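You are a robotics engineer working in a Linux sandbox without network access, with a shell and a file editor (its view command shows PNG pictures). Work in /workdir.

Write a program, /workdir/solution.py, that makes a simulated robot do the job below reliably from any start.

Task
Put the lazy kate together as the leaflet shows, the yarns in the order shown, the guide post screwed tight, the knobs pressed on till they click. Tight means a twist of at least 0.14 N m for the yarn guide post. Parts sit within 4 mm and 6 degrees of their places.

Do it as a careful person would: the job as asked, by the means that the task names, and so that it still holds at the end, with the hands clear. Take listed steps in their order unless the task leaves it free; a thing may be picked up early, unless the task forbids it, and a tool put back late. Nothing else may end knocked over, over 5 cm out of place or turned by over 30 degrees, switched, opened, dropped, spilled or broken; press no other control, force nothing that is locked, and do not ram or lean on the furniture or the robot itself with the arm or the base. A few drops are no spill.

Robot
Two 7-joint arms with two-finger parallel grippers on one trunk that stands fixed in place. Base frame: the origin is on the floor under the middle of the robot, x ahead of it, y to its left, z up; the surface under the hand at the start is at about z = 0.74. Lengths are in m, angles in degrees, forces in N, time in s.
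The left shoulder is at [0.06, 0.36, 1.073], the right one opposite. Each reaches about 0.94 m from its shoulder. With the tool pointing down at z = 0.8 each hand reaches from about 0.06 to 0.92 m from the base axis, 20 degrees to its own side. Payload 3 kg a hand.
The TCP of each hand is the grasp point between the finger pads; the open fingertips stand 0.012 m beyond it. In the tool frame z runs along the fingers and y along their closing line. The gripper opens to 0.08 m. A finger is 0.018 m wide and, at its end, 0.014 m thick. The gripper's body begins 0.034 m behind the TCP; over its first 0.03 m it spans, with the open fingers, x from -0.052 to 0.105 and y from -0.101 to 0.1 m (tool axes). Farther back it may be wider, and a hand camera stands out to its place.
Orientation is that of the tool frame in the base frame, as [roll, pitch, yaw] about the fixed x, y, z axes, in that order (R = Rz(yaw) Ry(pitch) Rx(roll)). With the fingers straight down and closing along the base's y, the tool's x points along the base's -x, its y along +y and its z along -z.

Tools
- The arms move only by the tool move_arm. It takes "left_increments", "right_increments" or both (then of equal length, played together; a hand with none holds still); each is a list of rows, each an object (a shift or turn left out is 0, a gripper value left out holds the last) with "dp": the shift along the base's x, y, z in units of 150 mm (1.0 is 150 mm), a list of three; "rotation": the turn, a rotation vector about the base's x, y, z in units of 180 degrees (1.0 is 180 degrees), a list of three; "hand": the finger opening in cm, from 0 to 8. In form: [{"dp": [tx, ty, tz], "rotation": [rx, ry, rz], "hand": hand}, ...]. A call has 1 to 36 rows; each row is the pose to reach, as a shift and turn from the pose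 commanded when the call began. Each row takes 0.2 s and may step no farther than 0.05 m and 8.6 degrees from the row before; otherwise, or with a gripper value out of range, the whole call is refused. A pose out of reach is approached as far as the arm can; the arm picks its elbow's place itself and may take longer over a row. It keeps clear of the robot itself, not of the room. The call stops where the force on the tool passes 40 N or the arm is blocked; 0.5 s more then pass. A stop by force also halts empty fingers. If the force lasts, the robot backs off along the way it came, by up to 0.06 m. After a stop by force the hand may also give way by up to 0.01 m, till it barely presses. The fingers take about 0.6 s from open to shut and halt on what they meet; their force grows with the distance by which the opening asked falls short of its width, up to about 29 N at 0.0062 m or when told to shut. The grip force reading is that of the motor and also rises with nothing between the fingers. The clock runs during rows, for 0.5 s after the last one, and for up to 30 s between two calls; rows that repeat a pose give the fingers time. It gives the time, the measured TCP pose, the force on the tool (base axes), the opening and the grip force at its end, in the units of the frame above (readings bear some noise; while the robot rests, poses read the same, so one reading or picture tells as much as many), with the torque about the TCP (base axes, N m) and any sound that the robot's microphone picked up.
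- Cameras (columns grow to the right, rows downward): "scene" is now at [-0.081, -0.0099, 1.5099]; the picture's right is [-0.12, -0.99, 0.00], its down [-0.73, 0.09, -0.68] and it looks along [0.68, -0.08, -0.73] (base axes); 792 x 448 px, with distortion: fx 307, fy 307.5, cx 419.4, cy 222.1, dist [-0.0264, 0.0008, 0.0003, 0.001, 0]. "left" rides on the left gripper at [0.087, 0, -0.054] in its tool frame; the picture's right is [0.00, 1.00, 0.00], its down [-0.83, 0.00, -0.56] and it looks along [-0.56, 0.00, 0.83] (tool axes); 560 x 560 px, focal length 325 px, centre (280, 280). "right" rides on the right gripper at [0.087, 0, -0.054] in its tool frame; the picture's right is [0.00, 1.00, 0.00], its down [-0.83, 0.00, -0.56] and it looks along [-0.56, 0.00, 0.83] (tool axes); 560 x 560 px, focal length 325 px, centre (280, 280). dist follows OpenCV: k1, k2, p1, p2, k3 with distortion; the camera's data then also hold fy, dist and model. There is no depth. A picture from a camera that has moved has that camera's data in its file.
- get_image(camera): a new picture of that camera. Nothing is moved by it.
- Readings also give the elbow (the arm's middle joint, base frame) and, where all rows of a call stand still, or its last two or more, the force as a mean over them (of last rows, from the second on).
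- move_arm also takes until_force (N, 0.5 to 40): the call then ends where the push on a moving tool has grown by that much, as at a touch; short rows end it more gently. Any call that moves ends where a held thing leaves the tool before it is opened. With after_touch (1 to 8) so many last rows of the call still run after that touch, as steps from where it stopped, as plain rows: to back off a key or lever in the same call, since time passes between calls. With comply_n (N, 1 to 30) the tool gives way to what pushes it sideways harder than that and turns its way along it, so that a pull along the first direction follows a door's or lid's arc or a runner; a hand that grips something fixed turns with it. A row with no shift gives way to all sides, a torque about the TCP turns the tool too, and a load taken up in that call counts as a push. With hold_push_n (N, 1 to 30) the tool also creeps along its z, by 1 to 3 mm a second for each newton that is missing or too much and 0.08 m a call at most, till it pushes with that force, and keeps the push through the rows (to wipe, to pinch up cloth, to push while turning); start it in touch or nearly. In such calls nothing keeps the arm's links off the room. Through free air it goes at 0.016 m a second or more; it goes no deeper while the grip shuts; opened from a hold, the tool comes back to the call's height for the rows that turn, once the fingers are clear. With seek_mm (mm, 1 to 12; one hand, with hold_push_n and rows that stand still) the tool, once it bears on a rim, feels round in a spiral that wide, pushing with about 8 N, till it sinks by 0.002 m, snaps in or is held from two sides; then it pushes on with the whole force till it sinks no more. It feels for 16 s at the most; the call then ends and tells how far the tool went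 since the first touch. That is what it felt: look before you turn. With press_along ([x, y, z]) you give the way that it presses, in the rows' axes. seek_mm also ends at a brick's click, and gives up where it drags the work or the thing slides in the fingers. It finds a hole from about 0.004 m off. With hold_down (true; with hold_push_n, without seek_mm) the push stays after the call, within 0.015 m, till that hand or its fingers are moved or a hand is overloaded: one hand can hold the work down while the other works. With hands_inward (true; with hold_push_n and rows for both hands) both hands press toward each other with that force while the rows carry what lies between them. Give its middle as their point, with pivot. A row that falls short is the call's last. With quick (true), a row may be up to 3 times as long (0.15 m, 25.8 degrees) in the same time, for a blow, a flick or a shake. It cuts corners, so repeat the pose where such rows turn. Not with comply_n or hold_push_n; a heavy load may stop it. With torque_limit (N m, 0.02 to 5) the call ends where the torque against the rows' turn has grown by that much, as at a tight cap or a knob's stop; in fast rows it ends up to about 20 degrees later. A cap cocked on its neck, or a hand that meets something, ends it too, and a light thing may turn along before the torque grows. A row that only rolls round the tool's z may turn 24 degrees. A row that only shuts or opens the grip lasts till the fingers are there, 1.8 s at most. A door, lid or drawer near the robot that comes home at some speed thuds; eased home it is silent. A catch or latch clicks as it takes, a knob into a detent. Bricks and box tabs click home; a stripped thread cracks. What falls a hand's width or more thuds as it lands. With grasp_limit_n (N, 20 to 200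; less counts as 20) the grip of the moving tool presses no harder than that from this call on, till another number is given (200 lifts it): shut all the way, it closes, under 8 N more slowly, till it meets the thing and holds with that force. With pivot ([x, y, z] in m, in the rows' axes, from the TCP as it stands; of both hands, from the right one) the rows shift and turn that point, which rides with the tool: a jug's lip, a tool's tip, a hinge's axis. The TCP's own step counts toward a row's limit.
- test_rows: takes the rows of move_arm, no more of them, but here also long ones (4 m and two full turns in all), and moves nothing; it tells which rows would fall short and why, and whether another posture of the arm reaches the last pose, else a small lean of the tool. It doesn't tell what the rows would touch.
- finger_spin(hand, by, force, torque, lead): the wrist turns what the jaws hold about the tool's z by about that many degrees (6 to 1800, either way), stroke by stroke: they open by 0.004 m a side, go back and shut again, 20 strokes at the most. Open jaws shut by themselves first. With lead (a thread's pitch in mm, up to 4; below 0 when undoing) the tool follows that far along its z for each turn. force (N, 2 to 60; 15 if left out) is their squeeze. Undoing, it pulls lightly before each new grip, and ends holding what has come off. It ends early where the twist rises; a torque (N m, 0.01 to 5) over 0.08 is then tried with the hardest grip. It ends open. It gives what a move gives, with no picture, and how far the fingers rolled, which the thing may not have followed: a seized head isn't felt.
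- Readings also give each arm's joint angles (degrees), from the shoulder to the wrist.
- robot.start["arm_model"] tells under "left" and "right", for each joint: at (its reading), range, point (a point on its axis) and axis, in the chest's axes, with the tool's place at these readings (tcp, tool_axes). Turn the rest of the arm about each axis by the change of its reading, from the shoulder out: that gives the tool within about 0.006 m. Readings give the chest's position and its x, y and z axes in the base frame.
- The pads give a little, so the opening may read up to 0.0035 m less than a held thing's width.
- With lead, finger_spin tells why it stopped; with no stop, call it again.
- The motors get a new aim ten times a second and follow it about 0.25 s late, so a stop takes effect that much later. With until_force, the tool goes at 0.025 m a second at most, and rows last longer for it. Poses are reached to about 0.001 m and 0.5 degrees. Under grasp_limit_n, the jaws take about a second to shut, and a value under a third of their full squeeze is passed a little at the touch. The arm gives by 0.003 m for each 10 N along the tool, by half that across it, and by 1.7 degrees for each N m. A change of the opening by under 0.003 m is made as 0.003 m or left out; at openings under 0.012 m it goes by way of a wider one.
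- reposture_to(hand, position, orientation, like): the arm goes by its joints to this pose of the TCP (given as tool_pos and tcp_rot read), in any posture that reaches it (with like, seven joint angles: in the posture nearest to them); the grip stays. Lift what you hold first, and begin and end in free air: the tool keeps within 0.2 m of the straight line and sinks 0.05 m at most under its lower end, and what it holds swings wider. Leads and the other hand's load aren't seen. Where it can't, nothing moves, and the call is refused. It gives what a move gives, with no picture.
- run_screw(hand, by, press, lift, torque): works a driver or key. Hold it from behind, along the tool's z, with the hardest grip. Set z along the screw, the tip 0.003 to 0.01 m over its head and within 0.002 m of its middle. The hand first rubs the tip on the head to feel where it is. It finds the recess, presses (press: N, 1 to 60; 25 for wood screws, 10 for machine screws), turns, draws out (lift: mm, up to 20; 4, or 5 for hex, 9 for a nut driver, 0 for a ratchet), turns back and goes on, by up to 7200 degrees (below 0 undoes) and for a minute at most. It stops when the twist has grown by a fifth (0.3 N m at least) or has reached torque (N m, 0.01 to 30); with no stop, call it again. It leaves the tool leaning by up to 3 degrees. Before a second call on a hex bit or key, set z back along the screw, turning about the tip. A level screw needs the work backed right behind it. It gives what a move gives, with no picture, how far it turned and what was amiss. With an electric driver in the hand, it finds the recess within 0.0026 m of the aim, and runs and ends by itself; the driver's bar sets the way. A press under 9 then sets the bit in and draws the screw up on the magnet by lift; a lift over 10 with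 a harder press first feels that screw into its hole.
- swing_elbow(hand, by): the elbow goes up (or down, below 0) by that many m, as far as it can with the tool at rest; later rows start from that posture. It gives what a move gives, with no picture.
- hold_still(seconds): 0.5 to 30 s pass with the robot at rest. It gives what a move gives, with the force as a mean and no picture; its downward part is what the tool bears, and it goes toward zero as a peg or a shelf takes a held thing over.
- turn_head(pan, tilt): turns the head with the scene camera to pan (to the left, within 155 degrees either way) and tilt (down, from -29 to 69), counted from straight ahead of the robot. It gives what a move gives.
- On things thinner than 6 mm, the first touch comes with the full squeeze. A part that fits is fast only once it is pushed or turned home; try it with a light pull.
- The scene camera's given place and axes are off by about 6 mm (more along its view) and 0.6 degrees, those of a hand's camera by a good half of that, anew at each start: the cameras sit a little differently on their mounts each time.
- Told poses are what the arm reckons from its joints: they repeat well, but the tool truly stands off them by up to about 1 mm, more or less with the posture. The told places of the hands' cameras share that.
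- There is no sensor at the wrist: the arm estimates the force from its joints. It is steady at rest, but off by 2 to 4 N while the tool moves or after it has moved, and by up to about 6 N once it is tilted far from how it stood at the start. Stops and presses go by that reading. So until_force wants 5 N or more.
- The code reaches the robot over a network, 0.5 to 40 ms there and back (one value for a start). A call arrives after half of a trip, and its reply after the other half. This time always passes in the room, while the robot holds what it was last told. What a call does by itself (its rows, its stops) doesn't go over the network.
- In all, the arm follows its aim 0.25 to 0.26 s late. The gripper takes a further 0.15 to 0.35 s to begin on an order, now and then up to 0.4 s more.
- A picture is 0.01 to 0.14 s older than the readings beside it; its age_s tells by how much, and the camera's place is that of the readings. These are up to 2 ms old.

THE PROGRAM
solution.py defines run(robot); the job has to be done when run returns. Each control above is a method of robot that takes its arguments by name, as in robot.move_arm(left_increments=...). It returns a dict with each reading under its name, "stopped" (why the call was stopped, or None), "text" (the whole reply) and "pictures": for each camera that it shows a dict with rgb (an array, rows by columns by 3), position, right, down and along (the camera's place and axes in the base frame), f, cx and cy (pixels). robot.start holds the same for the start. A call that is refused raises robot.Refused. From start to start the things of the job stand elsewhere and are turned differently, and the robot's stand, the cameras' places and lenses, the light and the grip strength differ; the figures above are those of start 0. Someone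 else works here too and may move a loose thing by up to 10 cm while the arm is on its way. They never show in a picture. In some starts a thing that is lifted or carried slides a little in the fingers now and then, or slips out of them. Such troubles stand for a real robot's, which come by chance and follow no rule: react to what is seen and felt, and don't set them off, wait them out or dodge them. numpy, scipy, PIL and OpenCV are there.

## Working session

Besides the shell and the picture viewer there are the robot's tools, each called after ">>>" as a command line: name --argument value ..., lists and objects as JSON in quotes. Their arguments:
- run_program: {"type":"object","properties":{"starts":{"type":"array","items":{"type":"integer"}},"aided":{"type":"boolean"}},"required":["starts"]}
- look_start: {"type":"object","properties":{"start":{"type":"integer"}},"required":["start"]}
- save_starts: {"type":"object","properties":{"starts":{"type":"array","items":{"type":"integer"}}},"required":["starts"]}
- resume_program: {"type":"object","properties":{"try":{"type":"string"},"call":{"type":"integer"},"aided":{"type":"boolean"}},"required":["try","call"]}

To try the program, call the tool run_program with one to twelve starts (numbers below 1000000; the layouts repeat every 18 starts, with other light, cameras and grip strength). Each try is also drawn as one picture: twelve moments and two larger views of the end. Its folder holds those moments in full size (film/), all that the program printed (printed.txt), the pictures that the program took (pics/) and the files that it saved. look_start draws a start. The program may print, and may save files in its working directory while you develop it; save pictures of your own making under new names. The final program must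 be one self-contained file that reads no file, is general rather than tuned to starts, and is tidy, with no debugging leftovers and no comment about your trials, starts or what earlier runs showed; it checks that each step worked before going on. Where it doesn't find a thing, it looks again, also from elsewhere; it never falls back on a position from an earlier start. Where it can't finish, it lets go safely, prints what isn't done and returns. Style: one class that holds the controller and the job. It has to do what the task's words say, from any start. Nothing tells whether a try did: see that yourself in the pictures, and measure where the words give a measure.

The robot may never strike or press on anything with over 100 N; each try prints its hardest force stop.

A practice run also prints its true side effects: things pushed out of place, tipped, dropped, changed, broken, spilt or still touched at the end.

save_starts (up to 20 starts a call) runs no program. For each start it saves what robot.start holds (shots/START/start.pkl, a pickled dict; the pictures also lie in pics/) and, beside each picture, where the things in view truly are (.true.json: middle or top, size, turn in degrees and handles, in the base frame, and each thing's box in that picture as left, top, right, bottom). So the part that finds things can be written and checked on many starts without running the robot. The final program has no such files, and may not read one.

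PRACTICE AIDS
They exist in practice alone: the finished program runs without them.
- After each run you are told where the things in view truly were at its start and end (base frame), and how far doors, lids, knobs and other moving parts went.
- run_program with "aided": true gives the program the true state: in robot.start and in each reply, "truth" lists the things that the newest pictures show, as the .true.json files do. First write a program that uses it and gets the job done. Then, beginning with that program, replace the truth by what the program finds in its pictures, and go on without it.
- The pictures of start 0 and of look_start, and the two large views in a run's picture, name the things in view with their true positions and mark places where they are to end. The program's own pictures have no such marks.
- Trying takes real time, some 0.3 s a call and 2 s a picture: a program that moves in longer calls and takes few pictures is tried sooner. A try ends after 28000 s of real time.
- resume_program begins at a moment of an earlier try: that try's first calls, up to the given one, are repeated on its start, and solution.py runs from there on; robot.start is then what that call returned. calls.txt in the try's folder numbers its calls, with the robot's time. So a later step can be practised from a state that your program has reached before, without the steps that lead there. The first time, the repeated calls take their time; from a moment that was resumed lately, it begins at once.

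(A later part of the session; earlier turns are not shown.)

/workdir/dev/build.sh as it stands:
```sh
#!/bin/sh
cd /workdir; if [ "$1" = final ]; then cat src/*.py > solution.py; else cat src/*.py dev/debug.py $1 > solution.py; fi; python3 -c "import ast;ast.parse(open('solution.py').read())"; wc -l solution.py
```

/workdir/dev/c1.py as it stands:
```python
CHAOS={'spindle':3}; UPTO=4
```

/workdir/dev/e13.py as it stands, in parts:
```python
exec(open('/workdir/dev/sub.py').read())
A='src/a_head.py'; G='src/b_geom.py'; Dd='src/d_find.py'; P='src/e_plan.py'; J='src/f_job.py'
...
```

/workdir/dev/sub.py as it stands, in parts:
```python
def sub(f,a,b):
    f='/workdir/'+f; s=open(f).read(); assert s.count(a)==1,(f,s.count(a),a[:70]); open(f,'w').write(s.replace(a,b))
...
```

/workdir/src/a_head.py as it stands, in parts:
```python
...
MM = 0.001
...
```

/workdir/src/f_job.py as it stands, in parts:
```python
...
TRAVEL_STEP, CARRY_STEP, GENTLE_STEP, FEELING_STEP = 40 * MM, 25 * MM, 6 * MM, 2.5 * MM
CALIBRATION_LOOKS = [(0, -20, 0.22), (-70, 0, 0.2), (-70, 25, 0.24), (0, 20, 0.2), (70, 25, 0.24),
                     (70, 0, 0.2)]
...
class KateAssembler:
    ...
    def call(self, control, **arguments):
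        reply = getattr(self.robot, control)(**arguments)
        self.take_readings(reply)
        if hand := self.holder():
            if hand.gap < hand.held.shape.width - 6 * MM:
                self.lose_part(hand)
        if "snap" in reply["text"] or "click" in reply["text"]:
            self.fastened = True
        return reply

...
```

```bash
cd /workdir && sed -n 331,640p src/f_job.py
```

```text
    def best_hand(self, part, seat):
        offers = [(plan.cost, hand) for hand in self.hands
                  for plan in islice(self.plans_for(hand, part, seat), 1)]
        return min(offers, key=lambda offer: offer[0])[1] if offers else None

    def choose(self, seat):
        """The part for a seat: of those that fit, the one that stands straightest and nearest."""
        def fitting():
            return [part for part in self.loose if part.shape is seat.shape
                    and (seat.shape is not BOBBIN or part.yarn in (seat.index, None))]

        if self.lost_near or not fitting():
            self.search()
        if not fitting():
            self.allowance, self.illusions = min(self.allowance + 0.08, 0.16), self.illusions[-1:]
            raise RuntimeError(f"no {seat.name} is found")
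        goal = to_world(self.base, seat.middle)
        return min(fitting(), key=lambda part: np.linalg.norm(part.p - goal) - 0.3 * part.R[2, 2]
                   - (part.yarn == seat.index))

    def fetch(self, seat):
        """Pick up the part for a seat, or else a part that is in its way."""
        self.blocked = None
        part = self.choose(seat)
        part = self.inspect(self.nearer_hand(part.p), part)
        if seat.shape is BOBBIN and part.yarn != seat.index:
            return
        if hand := self.best_hand(part, seat):
            return self.pick_up(hand, part, seat)
        self.blocked = part.p
        for other in self.neighbours(part):
            other = self.inspect(self.nearer_hand(other.p), other)
            if hand := self.best_hand(other, seat):
                return self.pick_up(hand, other, seat)
        raise RuntimeError(f"the {seat.name} can't be got at")

    def neighbours(self, part):
        """The loose parts near a part, first those without which it could be gripped."""
        def in_the_way(other):
            scene = without(self.scene(), other)
            return any(any(grasp_plans(scene, hand, part, (0, 20, 62, 90))) for hand in self.hands)

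        near = [other for other in self.loose if other is not part and other.shape is not SPINDLE
                and np.linalg.norm(other.p - part.p) < 0.17]
        return sorted(near, key=lambda other: np.linalg.norm(other.p - part.p) - in_the_way(other))

    def pick_up(self, hand, part, seat):
        shape = part.shape
        plan = self.set_out(hand, self.plans_for(hand, part, seat), opening_for(shape))
        slack = (np.eye(3), [3 * MM, 3 * MM, 0.4 * MM, 0.5, 0.5, 0.5])
        seen = fit_part(shape, part, [self.look(hand)], slack, reaches=(8.0, 5.0, 3.0, 2.0, 1.5),
                        floor=floor_for(shape, part, self.scene()))
        shift = (seen.p - part.p) * [1, 1, 0]
        if seen.score < 0.4 * part.score or np.linalg.norm(shift) > 3.5 * MM:
            raise RuntimeError(f"the {shape.name} isn't where it was")
        over, grasp = (shifted(tool, shift) for tool in plan.poses)
        self.lower(hand, [shifted(over, -2 * MM * UP), grasp], GENTLE_STEP, 9.0)
        if np.linalg.norm(hand.tool.p - grasp.p) < 2.5 * MM:
            self.grip(hand, 0.0)
            if abs(hand.gap - shape.width + MM) < 4 * MM:
                self.forget(part)
                hand.held, self.fastened, self.misses = plan.held, False, 0
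                hand.held.p = to_local(hand.tool, part.p + shift) * [1, 0, 1]
                self.go(hand, [shifted(grasp, (BUSH_DEPTH + 20 * MM) * UP)], GENTLE_STEP)
                if shape is POST:
                    self.measure_held(hand, [self.look(hand)])
                return
            self.grip(hand, opening_for(shape))
        self.go(hand, [over], GENTLE_STEP)
        raise RuntimeError(f"the fingers didn't get round the {shape.name}")

    def measure_held(self, hand, views):
        """Find how the part lies in the fingers."""
        held = fit_held(hand.held, views)
        if held.score > 0.15:
            hand.held = held

    # ------------------------------------------------------------------------ placing parts
    def let_go(self, hand, top):
        """Open the fingers, and lift them clear of some height."""
        shape, hand.held = hand.held.shape, None
        self.grip(hand, opening_for(shape))
        self.go(hand, [clear_above(hand.tool, top)], 2 * GENTLE_STEP)

    def set_down(self, hand, plans):
        plan = self.set_out(hand, plans(self.scene(), hand, hand.held))
        self.measure_held(hand, [self.look(hand)])
        touching = holding(hand.held, plan.spot, plan.yaw, plan.lean)
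        self.lower(hand, [shifted(touching, 20 * MM * UP), shifted(touching, -MM * UP)],
                   FEELING_STEP, 6.0)
        if hand.tool.p[2] > touching.p[2] + 18 * MM:
            self.go(hand, [plan.poses[0]], GENTLE_STEP)
            raise RuntimeError(f"something is under the {hand.held.shape.name}")
        self.loose.append(placed(plan.after.shape, plan.after, plan.after.yarn, score=0.0))
        self.let_go(hand, surface(plan.after)[:, 2].max())

    def deliver(self, hand, seat):
        """Put the held part into its seat if it lies right for that, and else set it down."""
        self.entered = None
        if (self.blocked is None and self.misses < 3
                and any(insert_plans(self.scene(), hand, hand.held, seat))):
            self.insert(hand, seat)
        else:
            self.set_down(hand, self.set_down_plans(seat))

    def aim(self, hand, seat):
        """Measure the held part and its seat; give the plan, the seat's mouth and its axis."""
        plan = self.set_out(hand, insert_plans(self.scene(), hand, hand.held, seat))
        views = [self.look(hand)]
        self.go(hand, [plan.poses[1]], CARRY_STEP)
        views.append(self.look(hand))
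        self.measure_held(hand, views)
        self.follow_base(hand, views)
        views = [hiding(view, [placed(seat.shape, compose(view.tool, hand.held))]) for view in views]
        mouth = axis = to_world(self.base, seat.mouth)
        if seat.shape is SPINDLE:
            mouth = axis = fit_bush(views, mouth).p
        elif seat.shape is not POST:
            mouth, score = fit_tip(views, self.base, seat)
            if score < 0.3:
                self.find_base(hand)
                raise RuntimeError(f"the spindle for the {seat.name} doesn't show")
        return plan, mouth, axis

    def insert(self, hand, seat):
        plan, mouth, axis = self.aim(hand, seat)
        if abs(slant_of(hand.held)) > seat.shape.slant + 3:
            return
        at_mouth, on_axis = (holding(hand.held, point, plan.yaw) for point in (mouth, axis))
        way = [shifted(at_mouth, -min(plan.depth + 2 * MM, 12 * MM) * UP)]
        if plan.depth > 12 * MM:
            way += [shifted(on_axis, -depth * UP) for depth in (min(plan.depth, 30 * MM), plan.depth)]
        self.entered = seat
        self.go(hand, [shifted(at_mouth, 20 * MM * UP)], 2 * GENTLE_STEP)
        self.lower(hand, [shifted(at_mouth, 4 * MM * UP)] + way, FEELING_STEP, 7.0)
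        if -3 * MM < at_mouth.p[2] - hand.tool.p[2] < seat.entry:
            self.play(hand, [{}] * 3, hold_push_n=8, seek_mm=3 + 2 * self.misses,
                      press_along=[0, 0, -1])
        if at_mouth.p[2] - hand.tool.p[2] < seat.entry:
            self.misses += 1
            self.go(hand, [shifted(hand.tool, 30 * MM * UP)], GENTLE_STEP)
            raise RuntimeError(f"the {seat.name} didn't go in")
        if seat.shape is KNOB:
            self.press(hand, 22.0)
        self.let_go(hand, max(mouth[2], to_world(self.base, seat.middle)[2] + seat.shape.length / 2)
                    + (25 * MM if seat.shape is POST else 0.0))

    def press(self, hand, most):
        """Push down, a little harder each time, until a knob clicks; then ease off."""
        pushes = 0
        while not self.fastened and hand.force[2] < most and pushes < 8:
            self.play(hand, [{"dp": [0.0, 0.0, -1.5 * MM / 0.15]}] * 2)
            pushes += 1
        self.play(hand, [{"dp": [0.0, 0.0, max(hand.force[2], 0.0) * 0.3 * MM / 0.15]}])

    def from_above(self, hand, point, gap):
        """Take the hand, pointing straight down, to just above a point; give the pose there."""
        tools = [pose(point, attitude(easy_yaw(hand, point) + yaw, 0)) for yaw in (0, 30, -30, 60, -60)]
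        plans = (Record(poses=[shifted(tool, 45 * MM * UP), tool]) for tool in tools)
        return self.set_out(hand, plans, gap).poses[1]

    def tighten(self, hand, post):
        """Screw the post down till it takes a twist well above what is asked."""
        grasp = self.from_above(hand, post.p + UP * (POST.grip[0] - POST.length / 2), opening_for(POST))
        self.lower(hand, [grasp], GENTLE_STEP, 9.0)
        for _ in range(4):
            reply = self.call("finger_spin", hand=hand.name, by=1200, lead=1, torque=0.25, force=20)
            if "torque asked for" in str(reply["stopped"]):
                self.fastened = True
                break
        self.grip(hand, opening_for(POST))
        self.go(hand, [shifted(hand.tool, 55 * MM * UP)], 2 * GENTLE_STEP)

    def press_home(self, hand, knob):
        """Press a knob on with the shut fingertips."""
        touching = self.from_above(hand, knob.p + UP * (KNOB.length / 2 + FINGERTIP), 0.0)
        self.lower(hand, [shifted(touching, 8 * MM * UP), shifted(touching, -3 * MM * UP)],
                   FEELING_STEP, 7.0)
        self.press(hand, 32.0)
        self.go(hand, [shifted(touching, 30 * MM * UP)], 2 * GENTLE_STEP)

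    def examine(self, hand, seat):
        """The part in a seat as the pictures show it, or None."""
        middle, views = to_world(self.base, seat.middle), []
        for _ in range(2):
            views.append(self.close_look(hand, middle, max(seat.shape.radius, 15 * MM), views))
        self.follow_base(hand, views)
        home = compose(self.base, pose(seat.middle))
        slack = (np.eye(3), [2 * MM, 2 * MM, 3 * MM, 2.0, 2.0, 0.01])
        fits = [fit_part(seat.shape, shifted(home, rise * MM * UP), views, slack, floor=self.base.p[2])
                for rise in (0, 3, 6)]
        part = max(fits, key=lambda fit: fit.score)
        if seat.shape is BOBBIN:
            part.yarn = yarn_of(part, views, self.yarns)
        return part if part.score > 0.22 and part.colour > 0.3 else None

    def secure(self, seat):
        """Look at the part in a seat; make it fast if it isn't, and else note it as done."""
        hand = self.nearer_hand(to_world(self.base, seat.middle))
        part = self.examine(hand, seat)
        if part is None:
            self.entered = None
            self.lost_near.append(to_world(self.base, seat.middle))
            raise RuntimeError(f"the {seat.name} isn't in its place")
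        off = to_local(self.base, part.p) - seat.middle
        if seat.shape is POST and not (self.fastened and off[2] < 2 * MM):
            self.tighten(hand, pose([*to_world(self.base, STUD)[:2], part.p[2]]))
        elif seat.shape is KNOB and not (self.fastened and off[2] < 2 * MM):
            self.press_home(hand, part)
        elif off[2] > 2.5 * MM:
            raise RuntimeError(f"the {seat.name} doesn't sit right down")
        else:
            self.done.append(seat)
            self.entered = None

    # ------------------------------------------------------------------------ the steps
    def persist(self, action, finished):
        """Repeat an action until something is finished, and carry on after setbacks."""
        setbacks = 0
        for _ in range(40):
            if finished():
                return
            try:
                action()
            except self.troubles as trouble:
                print(f"Setback: {trouble}")
                setbacks += 1
                if setbacks > 11:
                    break
        raise RuntimeError("too many setbacks")

    def get_ready(self):
        """Find the base, set up both cameras, and read the leaflet."""
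        right, left = self.hands
        if not self.base:
            self.find_base(right)
        elif not right.mount.any():
            self.calibrate(right)
        elif not self.board:
            self.balance_white(right, self.find_board(right))
        elif not self.leaflet:
            self.read_leaflet(right)
            self.sweep_table(right, FIRST_LOOKS)
        else:
            self.calibrate(left)
            self.sweep_table(left, FIRST_LOOKS)
            self.search([FURTHER_LOOKS])

    def advance(self, seat):
        """Do the next thing that a seat needs."""
        if hand := self.holder():
            self.deliver(hand, seat)
        elif self.entered:
            self.secure(seat)
        else:
            self.fetch(seat)

    def put_away(self, hand):
        """Set down what a hand still holds: on a free spot, or else right where it is."""
        self.blocked, self.entered = self.base.p, None
        try:
            self.set_down(hand, self.set_down_plans(None))
        except self.troubles:
            if hand.held:
                self.lower(hand, [pose([*hand.tool.p[:2], TABLE_Z], hand.tool.R)], FEELING_STEP, 6.0)
                self.let_go(hand, hand.tool.p[2])

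    def withdraw(self):
        """Leave both hands empty and clear of the work."""
        if hand := self.holder():
            self.put_away(hand)
        for hand in self.hands:
            self.park(hand)

    def assemble(self):
        try:
            self.persist(self.get_ready, lambda: self.hands[1].mount.any())
            for seat in SEATS:
                self.persist(lambda: self.advance(seat), lambda: any(s is seat for s in self.done))
                print(f"The {seat.name} is in its place.")
        except RuntimeError as trouble:
            print(f"Giving up: {trouble}")
        try:
            self.persist(self.withdraw, lambda: all(hand.parked for hand in self.hands))
        except RuntimeError:
            print("The hands could not be drawn back.")
        left_over = [seat.name for seat in SEATS[len(self.done):]]
        print("Not done: " + ", ".join(left_over) if left_over else "The lazy kate is assembled.")


def run(robot):
    KateAssembler(robot).assemble()
```

```bash
cd /workdir && sed -i "s/print('\\\\n'\*2600)/print(' '*2600)/" dev/debug.py && grep -n "2600" dev/debug.py && dev/build.sh dev/c1.py && cat dev/lg.sh
```

```text
119:    print(' '*2600); print('; '.join(lines)[-900:])
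2012 solution.py
#!/bin/sh
# lg.sh run from-pattern lines
grep -v "^ *$" /workdir/runs/$1/printed.txt | sed -n "/$2/,\$p" | grep -v "   ! \|  base\|exam\|lower:" | sed 's/yNone //; s/, /,/g' | cut -c1-${4:-150} | uniq | head -$3
```

>>> run_program --starts '[4,10,17]' --aided true

```text
start 4: the program ran to its end; ended at 612 s after 343 calls; force stops 0; side effects: none; picture: runs/016_start4/film.png
truly, at the start (base frame, m): steel spindle middle [0.685, 0.245, 0.814], turned -90.0 degrees; cork brake pad middle [0.512, 0.429, 0.752], turned 132.0 degrees; red yarn bobbin middle [0.586, -0.22, 0.788], turned -96.0 degrees; steel spindle middle [0.685, 0.3, 0.814], turned -90.0 degrees; cork brake pad middle [0.586, 0.376, 0.752], turned -85.0 degrees; white yarn bobbin middle [0.502, -0.177, 0.788], turned 28.0 degrees; steel spindle middle [0.685, 0.355, 0.814], turned -90.0 degrees; cork brake pad middle [0.504, 0.243, 0.752], turned -43.0 degrees; blue yarn bobbin middle [0.602, -0.298, 0.788], turned 1.0 degrees; end knob middle [0.725, 0.309, 0.759], turned -111.0 degrees; end knob middle [0.738, 0.4, 0.759], turned 48.0 degrees; end knob middle [0.583, 0.232, 0.759], turned 137.0 degrees; yarn guide post middle [0.472, -0.282, 0.761], turned 121.0 degrees; kate base middle [0.575, 0.03, 0.77], turned -90.0 degrees; grey work board middle [0.595, 0.03, 0.757], turned -90.0 degrees; lazy kate leaflet middle [0.892, 0.043, 0.873], turned -86.0 degrees
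truly, at the end (base frame, m): steel spindle middle [0.597, 0.125, 0.819], turned 27.0 degrees; cork brake pad middle [0.512, 0.429, 0.752], turned 132.0 degrees; red yarn bobbin middle [0.586, -0.22, 0.788], turned -96.0 degrees; steel spindle middle [0.597, -0.065, 0.819], turned -91.0 degrees; cork brake pad middle [0.586, 0.376, 0.752], turned -85.0 degrees; white yarn bobbin middle [0.502, -0.177, 0.788], turned 28.0 degrees; steel spindle middle [0.597, 0.03, 0.819], turned -88.0 degrees; cork brake pad middle [0.504, 0.243, 0.752], turned -43.0 degrees; blue yarn bobbin middle [0.602, -0.298, 0.788], turned 1.0 degrees; end knob middle [0.725, 0.309, 0.759], turned -111.0 degrees; end knob middle [0.738, 0.4, 0.759], turned 48.0 degrees; end knob middle [0.583, 0.232, 0.759], turned 137.0 degrees; yarn guide post middle [0.527, 0.03, 0.816], turned 91.0 degrees
                                                                                                                                                                                                                                                                                                                                                                                                                                                                                                                                                                                                                                                                                                                                                                                                                                                                                                                                                                                                                                                                                                                                                                                                                                                                                                                                                                                                                                                                                                                                                                           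                                                                                                                                                                                                                                                                                                                                                                                                                                                                                                                                                                                                                                                                                                                                                                                                                                                                                                          
335:the spindle has slipped out of the fingers; 612:The lazy kate is assembled.
clock 612.5 pics 78 real 1052

start 10: the program ran to its end; ended at 552 s after 301 calls; force stops 0; side effects: none; picture: runs/016_start10/film.png
truly, at the start (base frame, m): steel spindle middle [0.685, 0.095, 0.814], turned -90.0 degrees; cork brake pad middle [0.444, -0.127, 0.752], turned 79.0 degrees; red yarn bobbin middle [0.727, -0.438, 0.788], turned 165.0 degrees; steel spindle middle [0.685, 0.15, 0.814], turned -90.0 degrees; cork brake pad middle [0.636, 0.192, 0.752], turned 148.0 degrees; white yarn bobbin middle [0.539, -0.325, 0.788], turned -153.0 degrees; steel spindle middle [0.685, 0.205, 0.814], turned -90.0 degrees; cork brake pad middle [0.656, 0.277, 0.752], turned 157.0 degrees; blue yarn bobbin middle [0.577, -0.487, 0.788], turned -7.0 degrees; end knob middle [0.495, 0.077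, 0.759], turned -115.0 degrees; end knob middle [0.492, 0.192, 0.759], turned -16.0 degrees; end knob middle [0.547, 0.25, 0.759], turned 59.0 degrees; yarn guide post middle [0.455, -0.452, 0.761], turned -49.0 degrees; kate base middle [0.575, -0.12, 0.77], turned -90.0 degrees; grey work board middle [0.595, -0.12, 0.757], turned -90.0 degrees; lazy kate leaflet middle [0.871, -0.157, 0.873], turned -88.0 degrees
truly, at the end (base frame, m): steel spindle middle [0.596, -0.216, 0.819], turned -103.0 degrees; cork brake pad middle [0.444, -0.127, 0.752], turned 79.0 degrees; red yarn bobbin middle [0.727, -0.438, 0.788], turned 165.0 degrees; steel spindle middle [0.596, -0.025, 0.819], turned -91.0 degrees; cork brake pad middle [0.636, 0.192, 0.752], turned 148.0 degrees; white yarn bobbin middle [0.539, -0.325, 0.788], turned -153.0 degrees; steel spindle middle [0.596, -0.121, 0.819], turned -89.0 degrees; cork brake pad middle [0.656, 0.277, 0.752], turned 157.0 degrees; blue yarn bobbin middle [0.577, -0.487, 0.788], turned -7.0 degrees; end knob middle [0.495, 0.077, 0.759], turned -115.0 degrees; end knob middle [0.492, 0.192, 0.759], turned -16.0 degrees; end knob middle [0.547, 0.25, 0.759], turned 59.0 degrees; yarn guide post middle [0.526, -0.121, 0.816], turned 87.0 degrees
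                                                                                                                                                                                                                                                                                                                                                                                                                                                                                                                                                                                                                                                                                                                                                                                                                                                                                                                                                                                                                                                                                                                                                                                                                                                                                                                                                                                                                                                                                                                                                                                                                                                                                                                                                                                                                                                                                                                                                                                                                                                                                                                                                                                                                                                                                                                                                                                                                                                                                      
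306:the spindle has slipped out of the fingers; 552:The lazy kate is assembled.
clock 551.7 pics 69 real 942

start 17: the program ran to its end; ended at 662 s after 328 calls; force stops 0; side effects: none; picture: runs/016_start17/film.png
truly, at the start (base frame, m): steel spindle middle [0.685, 0.095, 0.814], turned -90.0 degrees; cork brake pad middle [0.458, -0.131, 0.752], turned -74.0 degrees; red yarn bobbin middle [0.641, -0.463, 0.788], turned -141.0 degrees; steel spindle middle [0.685, 0.15, 0.814], turned -90.0 degrees; cork brake pad middle [0.729, 0.214, 0.752], turned 2.0 degrees; white yarn bobbin middle [0.559, -0.448, 0.788], turned 87.0 degrees; steel spindle middle [0.685, 0.205, 0.814], turned -90.0 degrees; cork brake pad middle [0.467, 0.076, 0.752], turned -109.0 degrees; blue yarn bobbin middle [0.568, -0.335, 0.788], turned 27.0 degrees; end knob middle [0.589, 0.094, 0.759], turned -2.0 degrees; end knob middle [0.734, 0.269, 0.759], turned -82.0 degrees; end knob middle [0.627, 0.266, 0.759], turned 112.0 degrees; yarn guide post middle [0.511, -0.517, 0.761], turned -20.0 degrees; kate base middle [0.575, -0.12, 0.77], turned -90.0 degrees; grey work board middle [0.595, -0.12, 0.757], turned -90.0 degrees; lazy kate leaflet middle [0.884, -0.155, 0.873], turned -91.0 degrees
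truly, at the end (base frame, m): steel spindle middle [0.597, -0.215, 0.819], turned -98.0 degrees; cork brake pad middle [0.458, -0.131, 0.752], turned -74.0 degrees; red yarn bobbin middle [0.641, -0.463, 0.788], turned -141.0 degrees; steel spindle middle [0.597, -0.025, 0.819], turned 43.0 degrees; cork brake pad middle [0.729, 0.214, 0.752], turned 2.0 degrees; white yarn bobbin middle [0.559, -0.448, 0.788], turned 87.0 degrees; steel spindle middle [0.597, -0.12, 0.819], turned -92.0 degrees; cork brake pad middle [0.467, 0.076, 0.752], turned -109.0 degrees; blue yarn bobbin middle [0.568, -0.335, 0.788], turned 27.0 degrees; end knob middle [0.589, 0.094, 0.759], turned -2.0 degrees; end knob middle [0.734, 0.269, 0.759], turned -82.0 degrees; end knob middle [0.627, 0.266, 0.759], turned 112.0 degrees; yarn guide post middle [0.527, -0.12, 0.816], turned 90.0 degrees
                                                                                                                                                                                                                                                                                                                                                                                                                                                                                                                                                                                                                                                                                                                                                                                                                                                                                                                                                                                                                                                                                                                                                                                                                                                                                                                                                                                                                                                                                                                                                                    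                                                                                                                                                                                                                                                                                                                                                                                                                                                                                                                                                                                                                                                                                                                                                                                                                             
317:the spindle has slipped out of the fingers; 369:the right spindle didn't go in; 423:the spindle has slipped out of the fingers; 662:The lazy kate is assembled.
clock 662.2 pics 75 real 1205
```

```bash
cd /workdir && dev/lg.sh 016_start4 CHAOS 60 130
```

```text
[328|42] CHAOS drop spindle [0.645,0.05,0.919]
[332|42] LOST spindle [0.645,0.049,0.918] gap 0.0
Setback: the spindle has slipped out of the fingers
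[338|42]   TRUTH moved steel spindle [0.724,0.05,0.753] T 90 yaw -90.0
[338|43]   spot spindle [0.722,0.0488,0.753] ax[1.0,-0.0,-0.0] s0.50/0.00 err[-2.0,-1.2,0.0] T90
[346|45]   refit 2 spindle [0.6843,0.2987,0.8142] ax[0.0,0.0,1.0] s0.48/1.00 err[-0.7,-1.3,0.2] T0 lead 1.30
[358|46] PICKED spindle left gap 0.0099
[366|48]   held s0.45 [-0.1,0.3,36.8] d [0.1,0.3,0.2] slant 0.0 (was -0.0) roll 0.0 err[-0.8,-1.5,0.1] T0 TRUE[1.5,0.1,36.9] T0
The right spindle is in its place.
[391|52]   refit 2 spindle [0.684,0.3535,0.8141] ax[0.01,0.0,1.0] s0.51/1.00 err[-1.0,-1.5,0.1] T0 lead 1.33
[403|53] PICKED spindle left gap 0.0101
[409|53] CHAOS drop spindle [0.618,0.019,0.919]
[413|53] LOST spindle [0.618,0.019,0.969] gap 0.0
Setback: the spindle has slipped out of the fingers
[419|53]   TRUTH moved steel spindle [0.62,0.021,0.841] T 0 yaw -89.0
[419|54]   spot spindle [0.6208,0.0185,0.8404] ax[-0.03,0.02,1.0] s0.60/1.00 err[0.8,-2.5,-0.6] T0
[426|56]   refit 2 spindle [0.619,0.02,0.8415] ax[0.0,0.0,1.0] s0.47/1.00 err[-1.0,-1.0,0.5] T0 lead 1.29
[437|57] PICKED spindle left gap 0.0099
[440|59]   held s0.44 [0.9,0.3,36.9] d [0.2,0.3,-0.0] slant -0.2 (was 0.0) roll 0.2 err[-1.1,-1.5,-0.0] T1 TRUE[2.7,0.5,36.9] T1
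The middle spindle is in its place.
[462|63]   refit 2 spindle [0.7296,0.0485,0.754] ax[1.0,0.02,-0.0] s0.38/1.00 err[5.6,-1.5,1.0] T90 lead 0.15
[501|64] PICKED spindle left gap 0.0088
[505|64] CHAOS drop spindle [0.708,0.067,0.88]
[510|64] LOST spindle [0.708,0.068,0.93] gap 0.0
Setback: the spindle has slipped out of the fingers
[515|64]   TRUTH moved steel spindle [0.723,0.132,0.753] T 90 yaw 41.0
[515|65]   spot spindle [0.7216,0.1299,0.753] ax[0.67,-0.74,0.0] s0.50/0.00 err[-1.4,-2.1,0.0] T90
[521|67]   refit 2 spindle [0.7221,0.1297,0.7539] ax[0.66,-0.75,-0.0] s0.37/1.00 err[-0.9,-2.3,0.9] T90 lead 0.01
[521|67]   unreachable left [([0.708,0.111,0.842],[56.0,-8.0,0.0])]
[521|67]   unreachable left [([0.714,0.108,0.842],[71.0,-8.0,0.0])]
[521|67]   unreachable left [([0.72,0.126,0.845],[71.0,4.0,0.0])]
[525|68]   refit 3 spindle [0.7219,0.1299,0.754] ax[0.67,-0.74,-0.0] s0.35/1.00 err[-1.1,-2.1,1.0] T90 lead 0.02
[525|68]   unreachable left [([0.708,0.111,0.842],[56.0,-8.0,0.0])]
[525|68]   unreachable left [([0.714,0.108,0.842],[71.0,-8.0,0.0])]
[525|68]   unreachable left [([0.72,0.126,0.845],[71.0,4.0,0.0])]
[525|68]   unreachable left [([0.719,0.126,0.845],[56.0,4.0,0.0])]
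[530|69]   refit 4 spindle [0.7221,0.1298,0.7537] ax[0.66,-0.75,-0.0] s0.38/1.00 err[-0.9,-2.2,0.7] T90 lead 0.01
[541|70] PICKED spindle left gap 0.0088
[545|71]   held s0.60 [-23.3,0.3,10.4] d [0.1,0.3,0.7] slant -90.5 (was -90.0) roll 0.4 err[0.1,-1.7,-0.3] T90 TRUE[-21.6,0.3,10.1
[551|71] SET DOWN spindle [0.6236,0.1263,0.7832] ax[-0.0,-1.0,0.0] s0.00/0.00 err[-0.4,-1.7,-26.8] T90
[553|71]   TRUTH moved steel spindle [0.624,0.128,0.783] T 90 yaw 0.0
[557|73]   refit 2 spindle [0.6238,0.1271,0.7828] ax[-0.01,-1.0,-0.0] s0.40/1.00 err[-0.2,-0.9,-0.2] T90 lead 0.21
[575|74] PICKED spindle right gap 0.009
[584|76]   held s0.58 [-38.8,0.6,14.8] d [-0.4,0.6,-1.0] slant 81.4 (was 82.0) roll -0.0 err[0.1,-0.0,-0.6] T1 TRUE[-38.3,0.6,14.6
The left spindle is in its place.
The lazy kate is assembled.
335:the spindle has slipped out of the fingers; 612:The lazy kate is assembled.
clock 612.5 pics 78 real 1052
```

```bash
cd /workdir && dev/lg.sh 016_start17 CHAOS 70 130; grep -c CHAOS runs/016_start*/printed.txt
```

```text
[309|37] CHAOS drop spindle [0.574,-0.223,0.917]
[314|37] LOST spindle [0.574,-0.224,0.967] gap 0.0
Setback: the spindle has slipped out of the fingers
[320|37]   TRUTH moved steel spindle [0.573,-0.221,0.841] T 0 yaw -90.0
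[320|38]   spot spindle [0.5836,-0.2197,0.8212] ax[0.04,0.01,1.0] s0.56/1.00 err[10.6,1.3,-19.8] T0
[327|40]   refit 2 spindle [0.5739,-0.2221,0.8412] ax[-0.0,0.0,1.0] s0.52/1.00 err[0.9,-1.1,0.2] T0 lead 1.34
[339|41] PICKED spindle right gap 0.0089
[340|41]   TRUTH moved steel spindle [0.574,-0.226,0.842] T 1 yaw -95.0
[341|42]   TRUTH moved steel spindle [0.608,-0.211,0.835] T 12 yaw -95.0
[341|43]   held s0.32 [-0.9,0.8,59.7] d [-1.0,0.8,23.7] slant 0.9 (was -0.0) roll -1.0 err[7.5,3.7,-1.3] T12 TRUE[0.8,-0.4,5.9] T0
Setback: the right spindle didn't go in
[370|43]   TRUTH moved steel spindle [0.573,-0.226,0.861] T 1 yaw -97.0
[372|44]   TRUTH moved steel spindle [0.619,-0.203,0.862] T 1 yaw -97.0
[372|45]   held s0.60 [-2.2,1.1,59.7] d [-1.3,0.3,-0.0] slant 1.8 (was 0.9) roll -1.4 err[0.4,-0.3,-0.8] T1 TRUE[0.8,-0.4,5.9] T0
The right spindle is in its place.
[400|49]   refit 2 spindle [0.6863,0.1492,0.8131] ax[-0.0,0.0,1.0] s0.45/1.00 err[1.3,-0.8,-0.9] T0 lead 1.27
[412|50] PICKED spindle left gap 0.01
[415|50] CHAOS drop spindle [0.644,-0.023,0.918]
[420|50] LOST spindle [0.644,-0.023,0.968] gap 0.0
Setback: the spindle has slipped out of the fingers
[427|50]   TRUTH moved steel spindle [0.724,-0.025,0.753] T 90 yaw -92.0
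[427|51]   spot spindle [0.7256,-0.0274,0.749] ax[1.0,-0.04,-0.06] s0.50/0.00 err[1.6,-2.4,-4.0] T90
[434|53]   refit 2 spindle [0.6865,0.2044,0.813] ax[-0.0,0.0,1.0] s0.46/1.00 err[1.5,-0.6,-1.0] T0 lead 1.28
[447|54] PICKED spindle left gap 0.0096
[454|56]   held s0.41 [-0.9,1.3,36.8] d [-0.0,1.3,-0.0] slant 0.0 (was 0.0) roll -0.1 err[0.2,-1.4,-1.3] T0 TRUE[0.2,0.4,35.5] T0
The middle spindle is in its place.
[485|60]   refit 2 spindle [0.727,-0.0264,0.7533] ax[1.0,-0.03,-0.0] s0.42/1.00 err[3.0,-1.4,0.3] T90 lead 0.15
[522|61] PICKED spindle right gap 0.0089
[525|61] CHAOS drop spindle [0.748,-0.027,0.86]
[530|61] LOST spindle [0.748,-0.027,0.911] gap 0.0
Setback: the spindle has slipped out of the fingers
[534|62]   spot spindle [0.724,-0.0265,0.753] ax[1.0,-0.03,0.0] s0.50/0.00 err[1.0,-0.5,0.0] T90
[540|64]   refit 2 spindle [0.7274,-0.0268,0.7526] ax[1.0,-0.0,-0.07] s0.44/1.00 err[4.4,-0.8,-0.4] T90 lead 0.08
[547|65]   refit 3 spindle [0.7244,-0.0268,0.753] ax[1.0,-0.03,-0.0] s0.52/1.00 err[1.4,-0.8,-0.0] T90 lead 0.05
[554|66]   refit 4 spindle [0.7243,-0.0268,0.753] ax[1.0,-0.03,0.0] s0.51/1.00 err[1.3,-0.8,0.0] T90 lead 0.05
[593|67] PICKED spindle right gap 0.0089
[601|68]   held s0.59 [23.4,-0.4,10.0] d [1.8,-0.4,1.4] slant -89.9 (was -90.0) roll -0.0 err[1.0,-0.3,-0.7] T90 TRUE[22.9,0.5,9.3
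[607|68] SET DOWN spindle [0.6261,-0.0235,0.7827] ax[-0.26,0.97,0.0] s0.00/0.00 err[1.1,1.5,-27.3] T90
[609|68]   TRUTH moved steel spindle [0.626,-0.022,0.783] T 90 yaw 15.0
[612|70]   refit 2 spindle [0.6277,-0.0216,0.7829] ax[-0.26,0.97,0.0] s0.38/1.00 err[1.7,0.4,-0.1] T90 lead 0.08
[632|71] PICKED spindle right gap 0.0052
[638|71]   TRUTH moved steel spindle [0.576,-0.038,0.862] T 1 yaw 42.0
[639|72]   TRUTH moved steel spindle [0.62,-0.013,0.861] T 1 yaw 42.0
[639|73]   held s0.61 [40.1,-0.2,52.1] d [-0.5,-0.2,0.3] slant -45.6 (was -46.0) roll 0.2 err[-0.0,-0.1,-0.5] T1 TRUE[22.9,0.5,9.3
The left spindle is in its place.
The lazy kate is assembled.
317:the spindle has slipped out of the fingers; 369:the right spindle didn't go in; 423:the spindle has slipped out of the fingers
clock 662.2 pics 75 real 1205
runs/016_start10/printed.txt:3
runs/016_start17/printed.txt:3
runs/016_start4/printed.txt:3
```

```bash
cd /workdir && cat dev/sub.py && python3 - <<'E'
exec(open('dev/sub.py').read())
sub('src/f_job.py',"if abs(hand.gap - shape.width + MM) < 4 * MM:","if -GRIP_SLACK < hand.gap - shape.width < 3 * MM:")
sub('src/f_job.py',"if hand.gap < hand.held.shape.width - 6 * MM:","if hand.gap < hand.held.shape.width - GRIP_SLACK:")
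sub('src/f_job.py',"CALIBRATION_LOOKS = [","GRIP_SLACK = 6 * MM         # how much less than a held part's width the opening may read\nCALIBRATION_LOOKS = [")
E
dev/build.sh
```

```text
def sub(f,a,b):
    f='/workdir/'+f; s=open(f).read(); assert s.count(a)==1,(f,s.count(a),a[:70]); open(f,'w').write(s.replace(a,b))
def between(f,a,b,new):
    f='/workdir/'+f; s=open(f).read(); assert s.count(a)==1,(f,a); i=s.index(a); j=s.index(b,i+1); open(f,'w').write(s[:i]+new+s[j:])
2012 solution.py
```

>>> run_program --starts '[109,113,114,117,121,112,116,118,122,125,115,123]' --aided true

```text
start 109: the program ran to its end; ended at 1016 s after 600 calls; force stops 0; side effects: none; picture: runs/017_start109/film.png
truly, at the start (base frame, m): steel spindle middle [0.735, 0.195, 0.814], turned -90.0 degrees; cork brake pad middle [0.487, 0.149, 0.751], turned 168.0 degrees; red yarn bobbin middle [0.734, -0.26, 0.788], turned 135.0 degrees; steel spindle middle [0.735, 0.25, 0.814], turned -90.0 degrees; cork brake pad middle [0.795, 0.251, 0.752], turned 45.0 degrees; white yarn bobbin middle [0.753, -0.402, 0.788], turned -14.0 degrees; steel spindle middle [0.735, 0.305, 0.814], turned -90.0 degrees; cork brake pad middle [0.485, 0.227, 0.751], turned -137.0 degrees; blue yarn bobbin middle [0.5, -0.26, 0.788], turned -155.0 degrees; end knob middle [0.745, 0.345, 0.759], turned 60.0 degrees; end knob middle [0.519, 0.391, 0.755], turned 98.0 degrees; end knob middle [0.546, 0.186, 0.759], turned -160.0 degrees; yarn guide post middle [0.589, -0.403, 0.761], turned 120.0 degrees; kate base middle [0.625, -0.02, 0.77], turned -90.0 degrees; grey work board middle [0.645, -0.02, 0.757], turned -90.0 degrees; lazy kate leaflet middle [0.917, -0.022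, 0.873], turned -89.0 degrees
truly, at the end (base frame, m): cork brake pad middle [0.647, -0.115, 0.782], turned 33.0 degrees; red yarn bobbin middle [0.647, 0.074, 0.827], turned 135.0 degrees; white yarn bobbin middle [0.647, -0.021, 0.827], turned -33.0 degrees; blue yarn bobbin middle [0.647, -0.116, 0.827], turned -135.0 degrees; end knob middle [0.647, -0.116, 0.883], turned 64.0 degrees; end knob middle [0.647, 0.074, 0.883], turned 95.0 degrees; end knob middle [0.647, -0.021, 0.883], turned -160.0 degrees; yarn guide post middle [0.577, -0.021, 0.816], turned -71.0 degrees
                                                                                                                                                                                                                                                                                                                                                                                                                                                                                                                                                                                                                                                                                                                                                                                                                                                                                                                                                                                                                                                                                                                                                                                                                                                                                                                                                                                                                                                                                                                                                                                                                                                                                                                                                                                                                                                                             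                                                                                                                                                                                                                                                                                                                                                                                                                                                                                                   
93:the guide post has slipped out of the fingers; 552:the cork pad has slipped out of the fingers; 755:the bobbin has slipped out of the fingers; 1016:The lazy kate is assembled.
clock 1015.6 pics 138 real 1673

start 113: the program ran to its end; ended at 954 s after 536 calls; force stops 0; side effects: none; picture: runs/017_start113/film.png
truly, at the start (base frame, m): steel spindle middle [0.735, 0.095, 0.814], turned -90.0 degrees; cork brake pad middle [0.776, 0.263, 0.752], turned 144.0 degrees; red yarn bobbin middle [0.603, -0.332, 0.788], turned -64.0 degrees; steel spindle middle [0.735, 0.15, 0.814], turned -90.0 degrees; cork brake pad middle [0.485, -0.065, 0.751], turned 14.0 degrees; white yarn bobbin middle [0.813, -0.492, 0.786], turned -59.0 degrees; steel spindle middle [0.735, 0.205, 0.814], turned -90.0 degrees; cork brake pad middle [0.793, 0.123, 0.752], turned 114.0 degrees; blue yarn bobbin middle [0.634, -0.535, 0.785], turned 54.0 degrees; end knob middle [0.492, -0.178, 0.759], turned -169.0 degrees; end knob middle [0.656, 0.247, 0.759], turned 13.0 degrees; end knob middle [0.581, 0.173, 0.759], turned -61.0 degrees; yarn guide post middle [0.502, -0.432, 0.761], turned -128.0 degrees; kate base middle [0.625, -0.12, 0.77], turned -90.0 degrees; grey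 work board middle [0.645, -0.12, 0.757], turned -90.0 degrees
truly, at the end (base frame, m): red yarn bobbin middle [0.646, -0.026, 0.827], turned -49.0 degrees; cork brake pad middle [0.646, -0.215, 0.782], turned 13.0 degrees; white yarn bobbin middle [0.646, -0.12, 0.827], turned -13.0 degrees; cork brake pad middle [0.647, -0.12, 0.782], turned 145.0 degrees; blue yarn bobbin middle [0.646, -0.215, 0.827], turned 53.0 degrees; end knob middle [0.646, -0.215, 0.883], turned -170.0 degrees; end knob middle [0.647, -0.025, 0.883], turned 0.0 degrees; end knob middle [0.646, -0.12, 0.883], turned -63.0 degrees; yarn guide post middle [0.576, -0.12, 0.816], turned 92.0 degrees
                                                                                                                                                                                                                                                                                                                                                                                                                                                                                                                                                                                                                                                                                                                                                                                                                                                                                                                                                                                                                                                                                                                                                                                                                                                                                                                                                                                                                                                                                                                                                                                                                                                                                                                                                                              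                                                                                                                                                                                                                                                                                                                                                                                                                                                                                                                                                                                                                                                                                                                                                      
954:The lazy kate is assembled.
clock 953.5 pics 120 real 1522

start 114: the program ran to its end; ended at 1010 s after 570 calls; force stops 0; side effects: none; picture: runs/017_start114/film.png
truly, at the start (base frame, m): steel spindle middle [0.685, 0.195, 0.814], turned -90.0 degrees; cork brake pad middle [0.621, 0.391, 0.75], turned 78.0 degrees; red yarn bobbin middle [0.653, -0.418, 0.788], turned 2.0 degrees; steel spindle middle [0.685, 0.25, 0.814], turned -90.0 degrees; cork brake pad middle [0.443, 0.026, 0.752], turned 84.0 degrees; white yarn bobbin middle [0.575, -0.31, 0.788], turned 63.0 degrees; steel spindle middle [0.685, 0.305, 0.814], turned -90.0 degrees; cork brake pad middle [0.576, 0.181, 0.752], turned -93.0 degrees; blue yarn bobbin middle [0.747, -0.292, 0.788], turned -31.0 degrees; end knob middle [0.398, 0.135, 0.751], turned 60.0 degrees; end knob middle [0.564, 0.364, 0.759], turned -38.0 degrees; end knob middle [0.723, 0.339, 0.759], turned 168.0 degrees; yarn guide post middle [0.45, -0.309, 0.761], turned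 -27.0 degrees; kate base middle [0.575, -0.02, 0.77], turned -90.0 degrees; grey work board middle [0.595, -0.02, 0.757], turned -90.0 degrees
truly, at the end (base frame, m): red yarn bobbin middle [0.597, 0.074, 0.827], turned 33.0 degrees; steel spindle middle [0.597, -0.02, 0.819], turned -89.0 degrees; cork brake pad middle [0.596, -0.116, 0.782], turned 117.0 degrees; white yarn bobbin middle [0.598, -0.021, 0.827], turned 77.0 degrees; blue yarn bobbin middle [0.597, -0.115, 0.827], turned -16.0 degrees; end knob middle [0.597, 0.074, 0.883], turned -15.0 degrees; end knob middle [0.597, -0.021, 0.883], turned -82.0 degrees; end knob middle [0.597, -0.115, 0.883], turned -104.0 degrees; yarn guide post middle [0.527, -0.02, 0.816], turned 89.0 degrees
                                                                                                                                                                                                                                                                                                                                                                                                                                                                                                                                                                                                                                                                                                                                                                                                                                                                                                                                                                                                                                                                                                                                                                                                                                                                                                                                                                                                                                                                                                                                                                                                                                                                                            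                                                                                                                                                                                                                                                                                                                                                                                                                                                                                                                                                                                                                                                                                                                                                                                         
802:the knob has slipped out of the fingers; 1010:The lazy kate is assembled.
clock 1009.6 pics 132 real 1666

start 117: the program ran to its end; ended at 1025 s after 582 calls; force stops 0; side effects: none; picture: runs/017_start117/film.png
truly, at the start (base frame, m): steel spindle middle [0.685, 0.195, 0.814], turned -90.0 degrees; cork brake pad middle [0.503, 0.244, 0.752], turned -47.0 degrees; red yarn bobbin middle [0.459, -0.112, 0.788], turned 176.0 degrees; steel spindle middle [0.685, 0.25, 0.814], turned -90.0 degrees; cork brake pad middle [0.748, 0.209, 0.752], turned -166.0 degrees; white yarn bobbin middle [0.451, -0.216, 0.788], turned 72.0 degrees; steel spindle middle [0.685, 0.305, 0.814], turned -90.0 degrees; cork brake pad middle [0.641, 0.345, 0.752], turned -113.0 degrees; blue yarn bobbin middle [0.722, -0.258, 0.788], turned 32.0 degrees; end knob middle [0.453, 0.402, 0.752], turned 1.0 degrees; end knob middle [0.419, 0.021, 0.752], turned -92.0 degrees; end knob middle [0.454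, 0.155, 0.759], turned 123.0 degrees; yarn guide post middle [0.516, -0.323, 0.761], turned -51.0 degrees; kate base middle [0.575, -0.02, 0.77], turned -90.0 degrees; grey work board middle [0.595, -0.02, 0.757], turned -90.0 degrees; lazy kate leaflet middle [0.879, -0.042, 0.873], turned -90.0 degrees
truly, at the end (base frame, m): red yarn bobbin middle [0.596, 0.074, 0.827], turned 176.0 degrees; steel spindle middle [0.597, -0.021, 0.819], turned -91.0 degrees; cork brake pad middle [0.597, -0.115, 0.782], turned -169.0 degrees; white yarn bobbin middle [0.597, -0.021, 0.827], turned 148.0 degrees; blue yarn bobbin middle [0.597, -0.115, 0.827], turned 33.0 degrees; end knob middle [0.597, 0.075, 0.883], turned -47.0 degrees; end knob middle [0.597, -0.115, 0.883], turned 118.0 degrees; end knob middle [0.597, -0.021, 0.883], turned 123.0 degrees; yarn guide post middle [0.527, -0.02, 0.816], turned 88.0 degrees
                                                                                                                                                                                                                                                                                                                                                                                                                                                                                                                                                                                                                                                                                                                                                                                                                                                                                                                                                                                                                                                                                                                                                                                                                                                                                                                                                                                                                                                                                                                       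                                                                                                                                                                                                                                                                                                                                                                                                                                                                                                                                                                                                                                                                                                                                                                                                                                                                                                                                                                 
818:the right arm didn't get there: None; 1025:The lazy kate is assembled.
clock 1024.7 pics 134 real 1713

start 121: the program ran to its end; ended at 966 s after 563 calls; force stops 0; side effects: none; picture: runs/017_start121/film.png
truly, at the start (base frame, m): steel spindle middle [0.685, 0.145, 0.814], turned -90.0 degrees; cork brake pad middle [0.742, 0.229, 0.752], turned 156.0 degrees; red yarn bobbin middle [0.658, -0.403, 0.788], turned 61.0 degrees; steel spindle middle [0.685, 0.2, 0.814], turned -90.0 degrees; cork brake pad middle [0.533, 0.261, 0.752], turned 88.0 degrees; white yarn bobbin middle [0.531, -0.334, 0.788], turned 64.0 degrees; steel spindle middle [0.685, 0.255, 0.814], turned -90.0 degrees; cork brake pad middle [0.614, 0.238, 0.752], turned 149.0 degrees; blue yarn bobbin middle [0.748, -0.409, 0.788], turned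 145.0 degrees; end knob middle [0.46, 0.009, 0.759], turned -13.0 degrees; end knob middle [0.427, 0.059, 0.755], turned 22.0 degrees; end knob middle [0.683, 0.311, 0.759], turned -97.0 degrees; yarn guide post middle [0.51, -0.397, 0.761], turned -105.0 degrees; kate base middle [0.575, -0.07, 0.77], turned -90.0 degrees; grey work board middle [0.595, -0.07, 0.757], turned -90.0 degrees
truly, at the end (base frame, m): steel spindle middle [0.597, -0.165, 0.819], turned -91.0 degrees; red yarn bobbin middle [0.597, 0.024, 0.827], turned 61.0 degrees; white yarn bobbin middle [0.597, -0.07, 0.827], turned 19.0 degrees; cork brake pad middle [0.597, -0.165, 0.782], turned 154.0 degrees; blue yarn bobbin middle [0.597, -0.166, 0.827], turned 159.0 degrees; end knob middle [0.597, -0.07, 0.883], turned 2.0 degrees; end knob middle [0.597, -0.165, 0.883], turned 24.0 degrees; end knob middle [0.597, 0.024, 0.883], turned -98.0 degrees; yarn guide post middle [0.527, -0.07, 0.816], turned 88.0 degrees
                                                                                                                                                                                                                                                                                                                                                                                                                                                                                                                                                                                                                                                                                                                                                                                                                                                                                                                                                                                                                                                                                                                                                                                                                                                                                                                                                                                                                                       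                                                                                                                                                                                                                                                                                                                                                                                                                                                                                                                                                                                                                                                                                                                                                                                                                                                                                                                                                                                                                                              
712:the bobbin has slipped out of the fingers; 966:The lazy kate is assembled.
clock 966.5 pics 130 real 1602

start 112: the program ran to its end; ended at 937 s after 555 calls; force stops 0; side effects: none; picture: runs/017_start112/film.png
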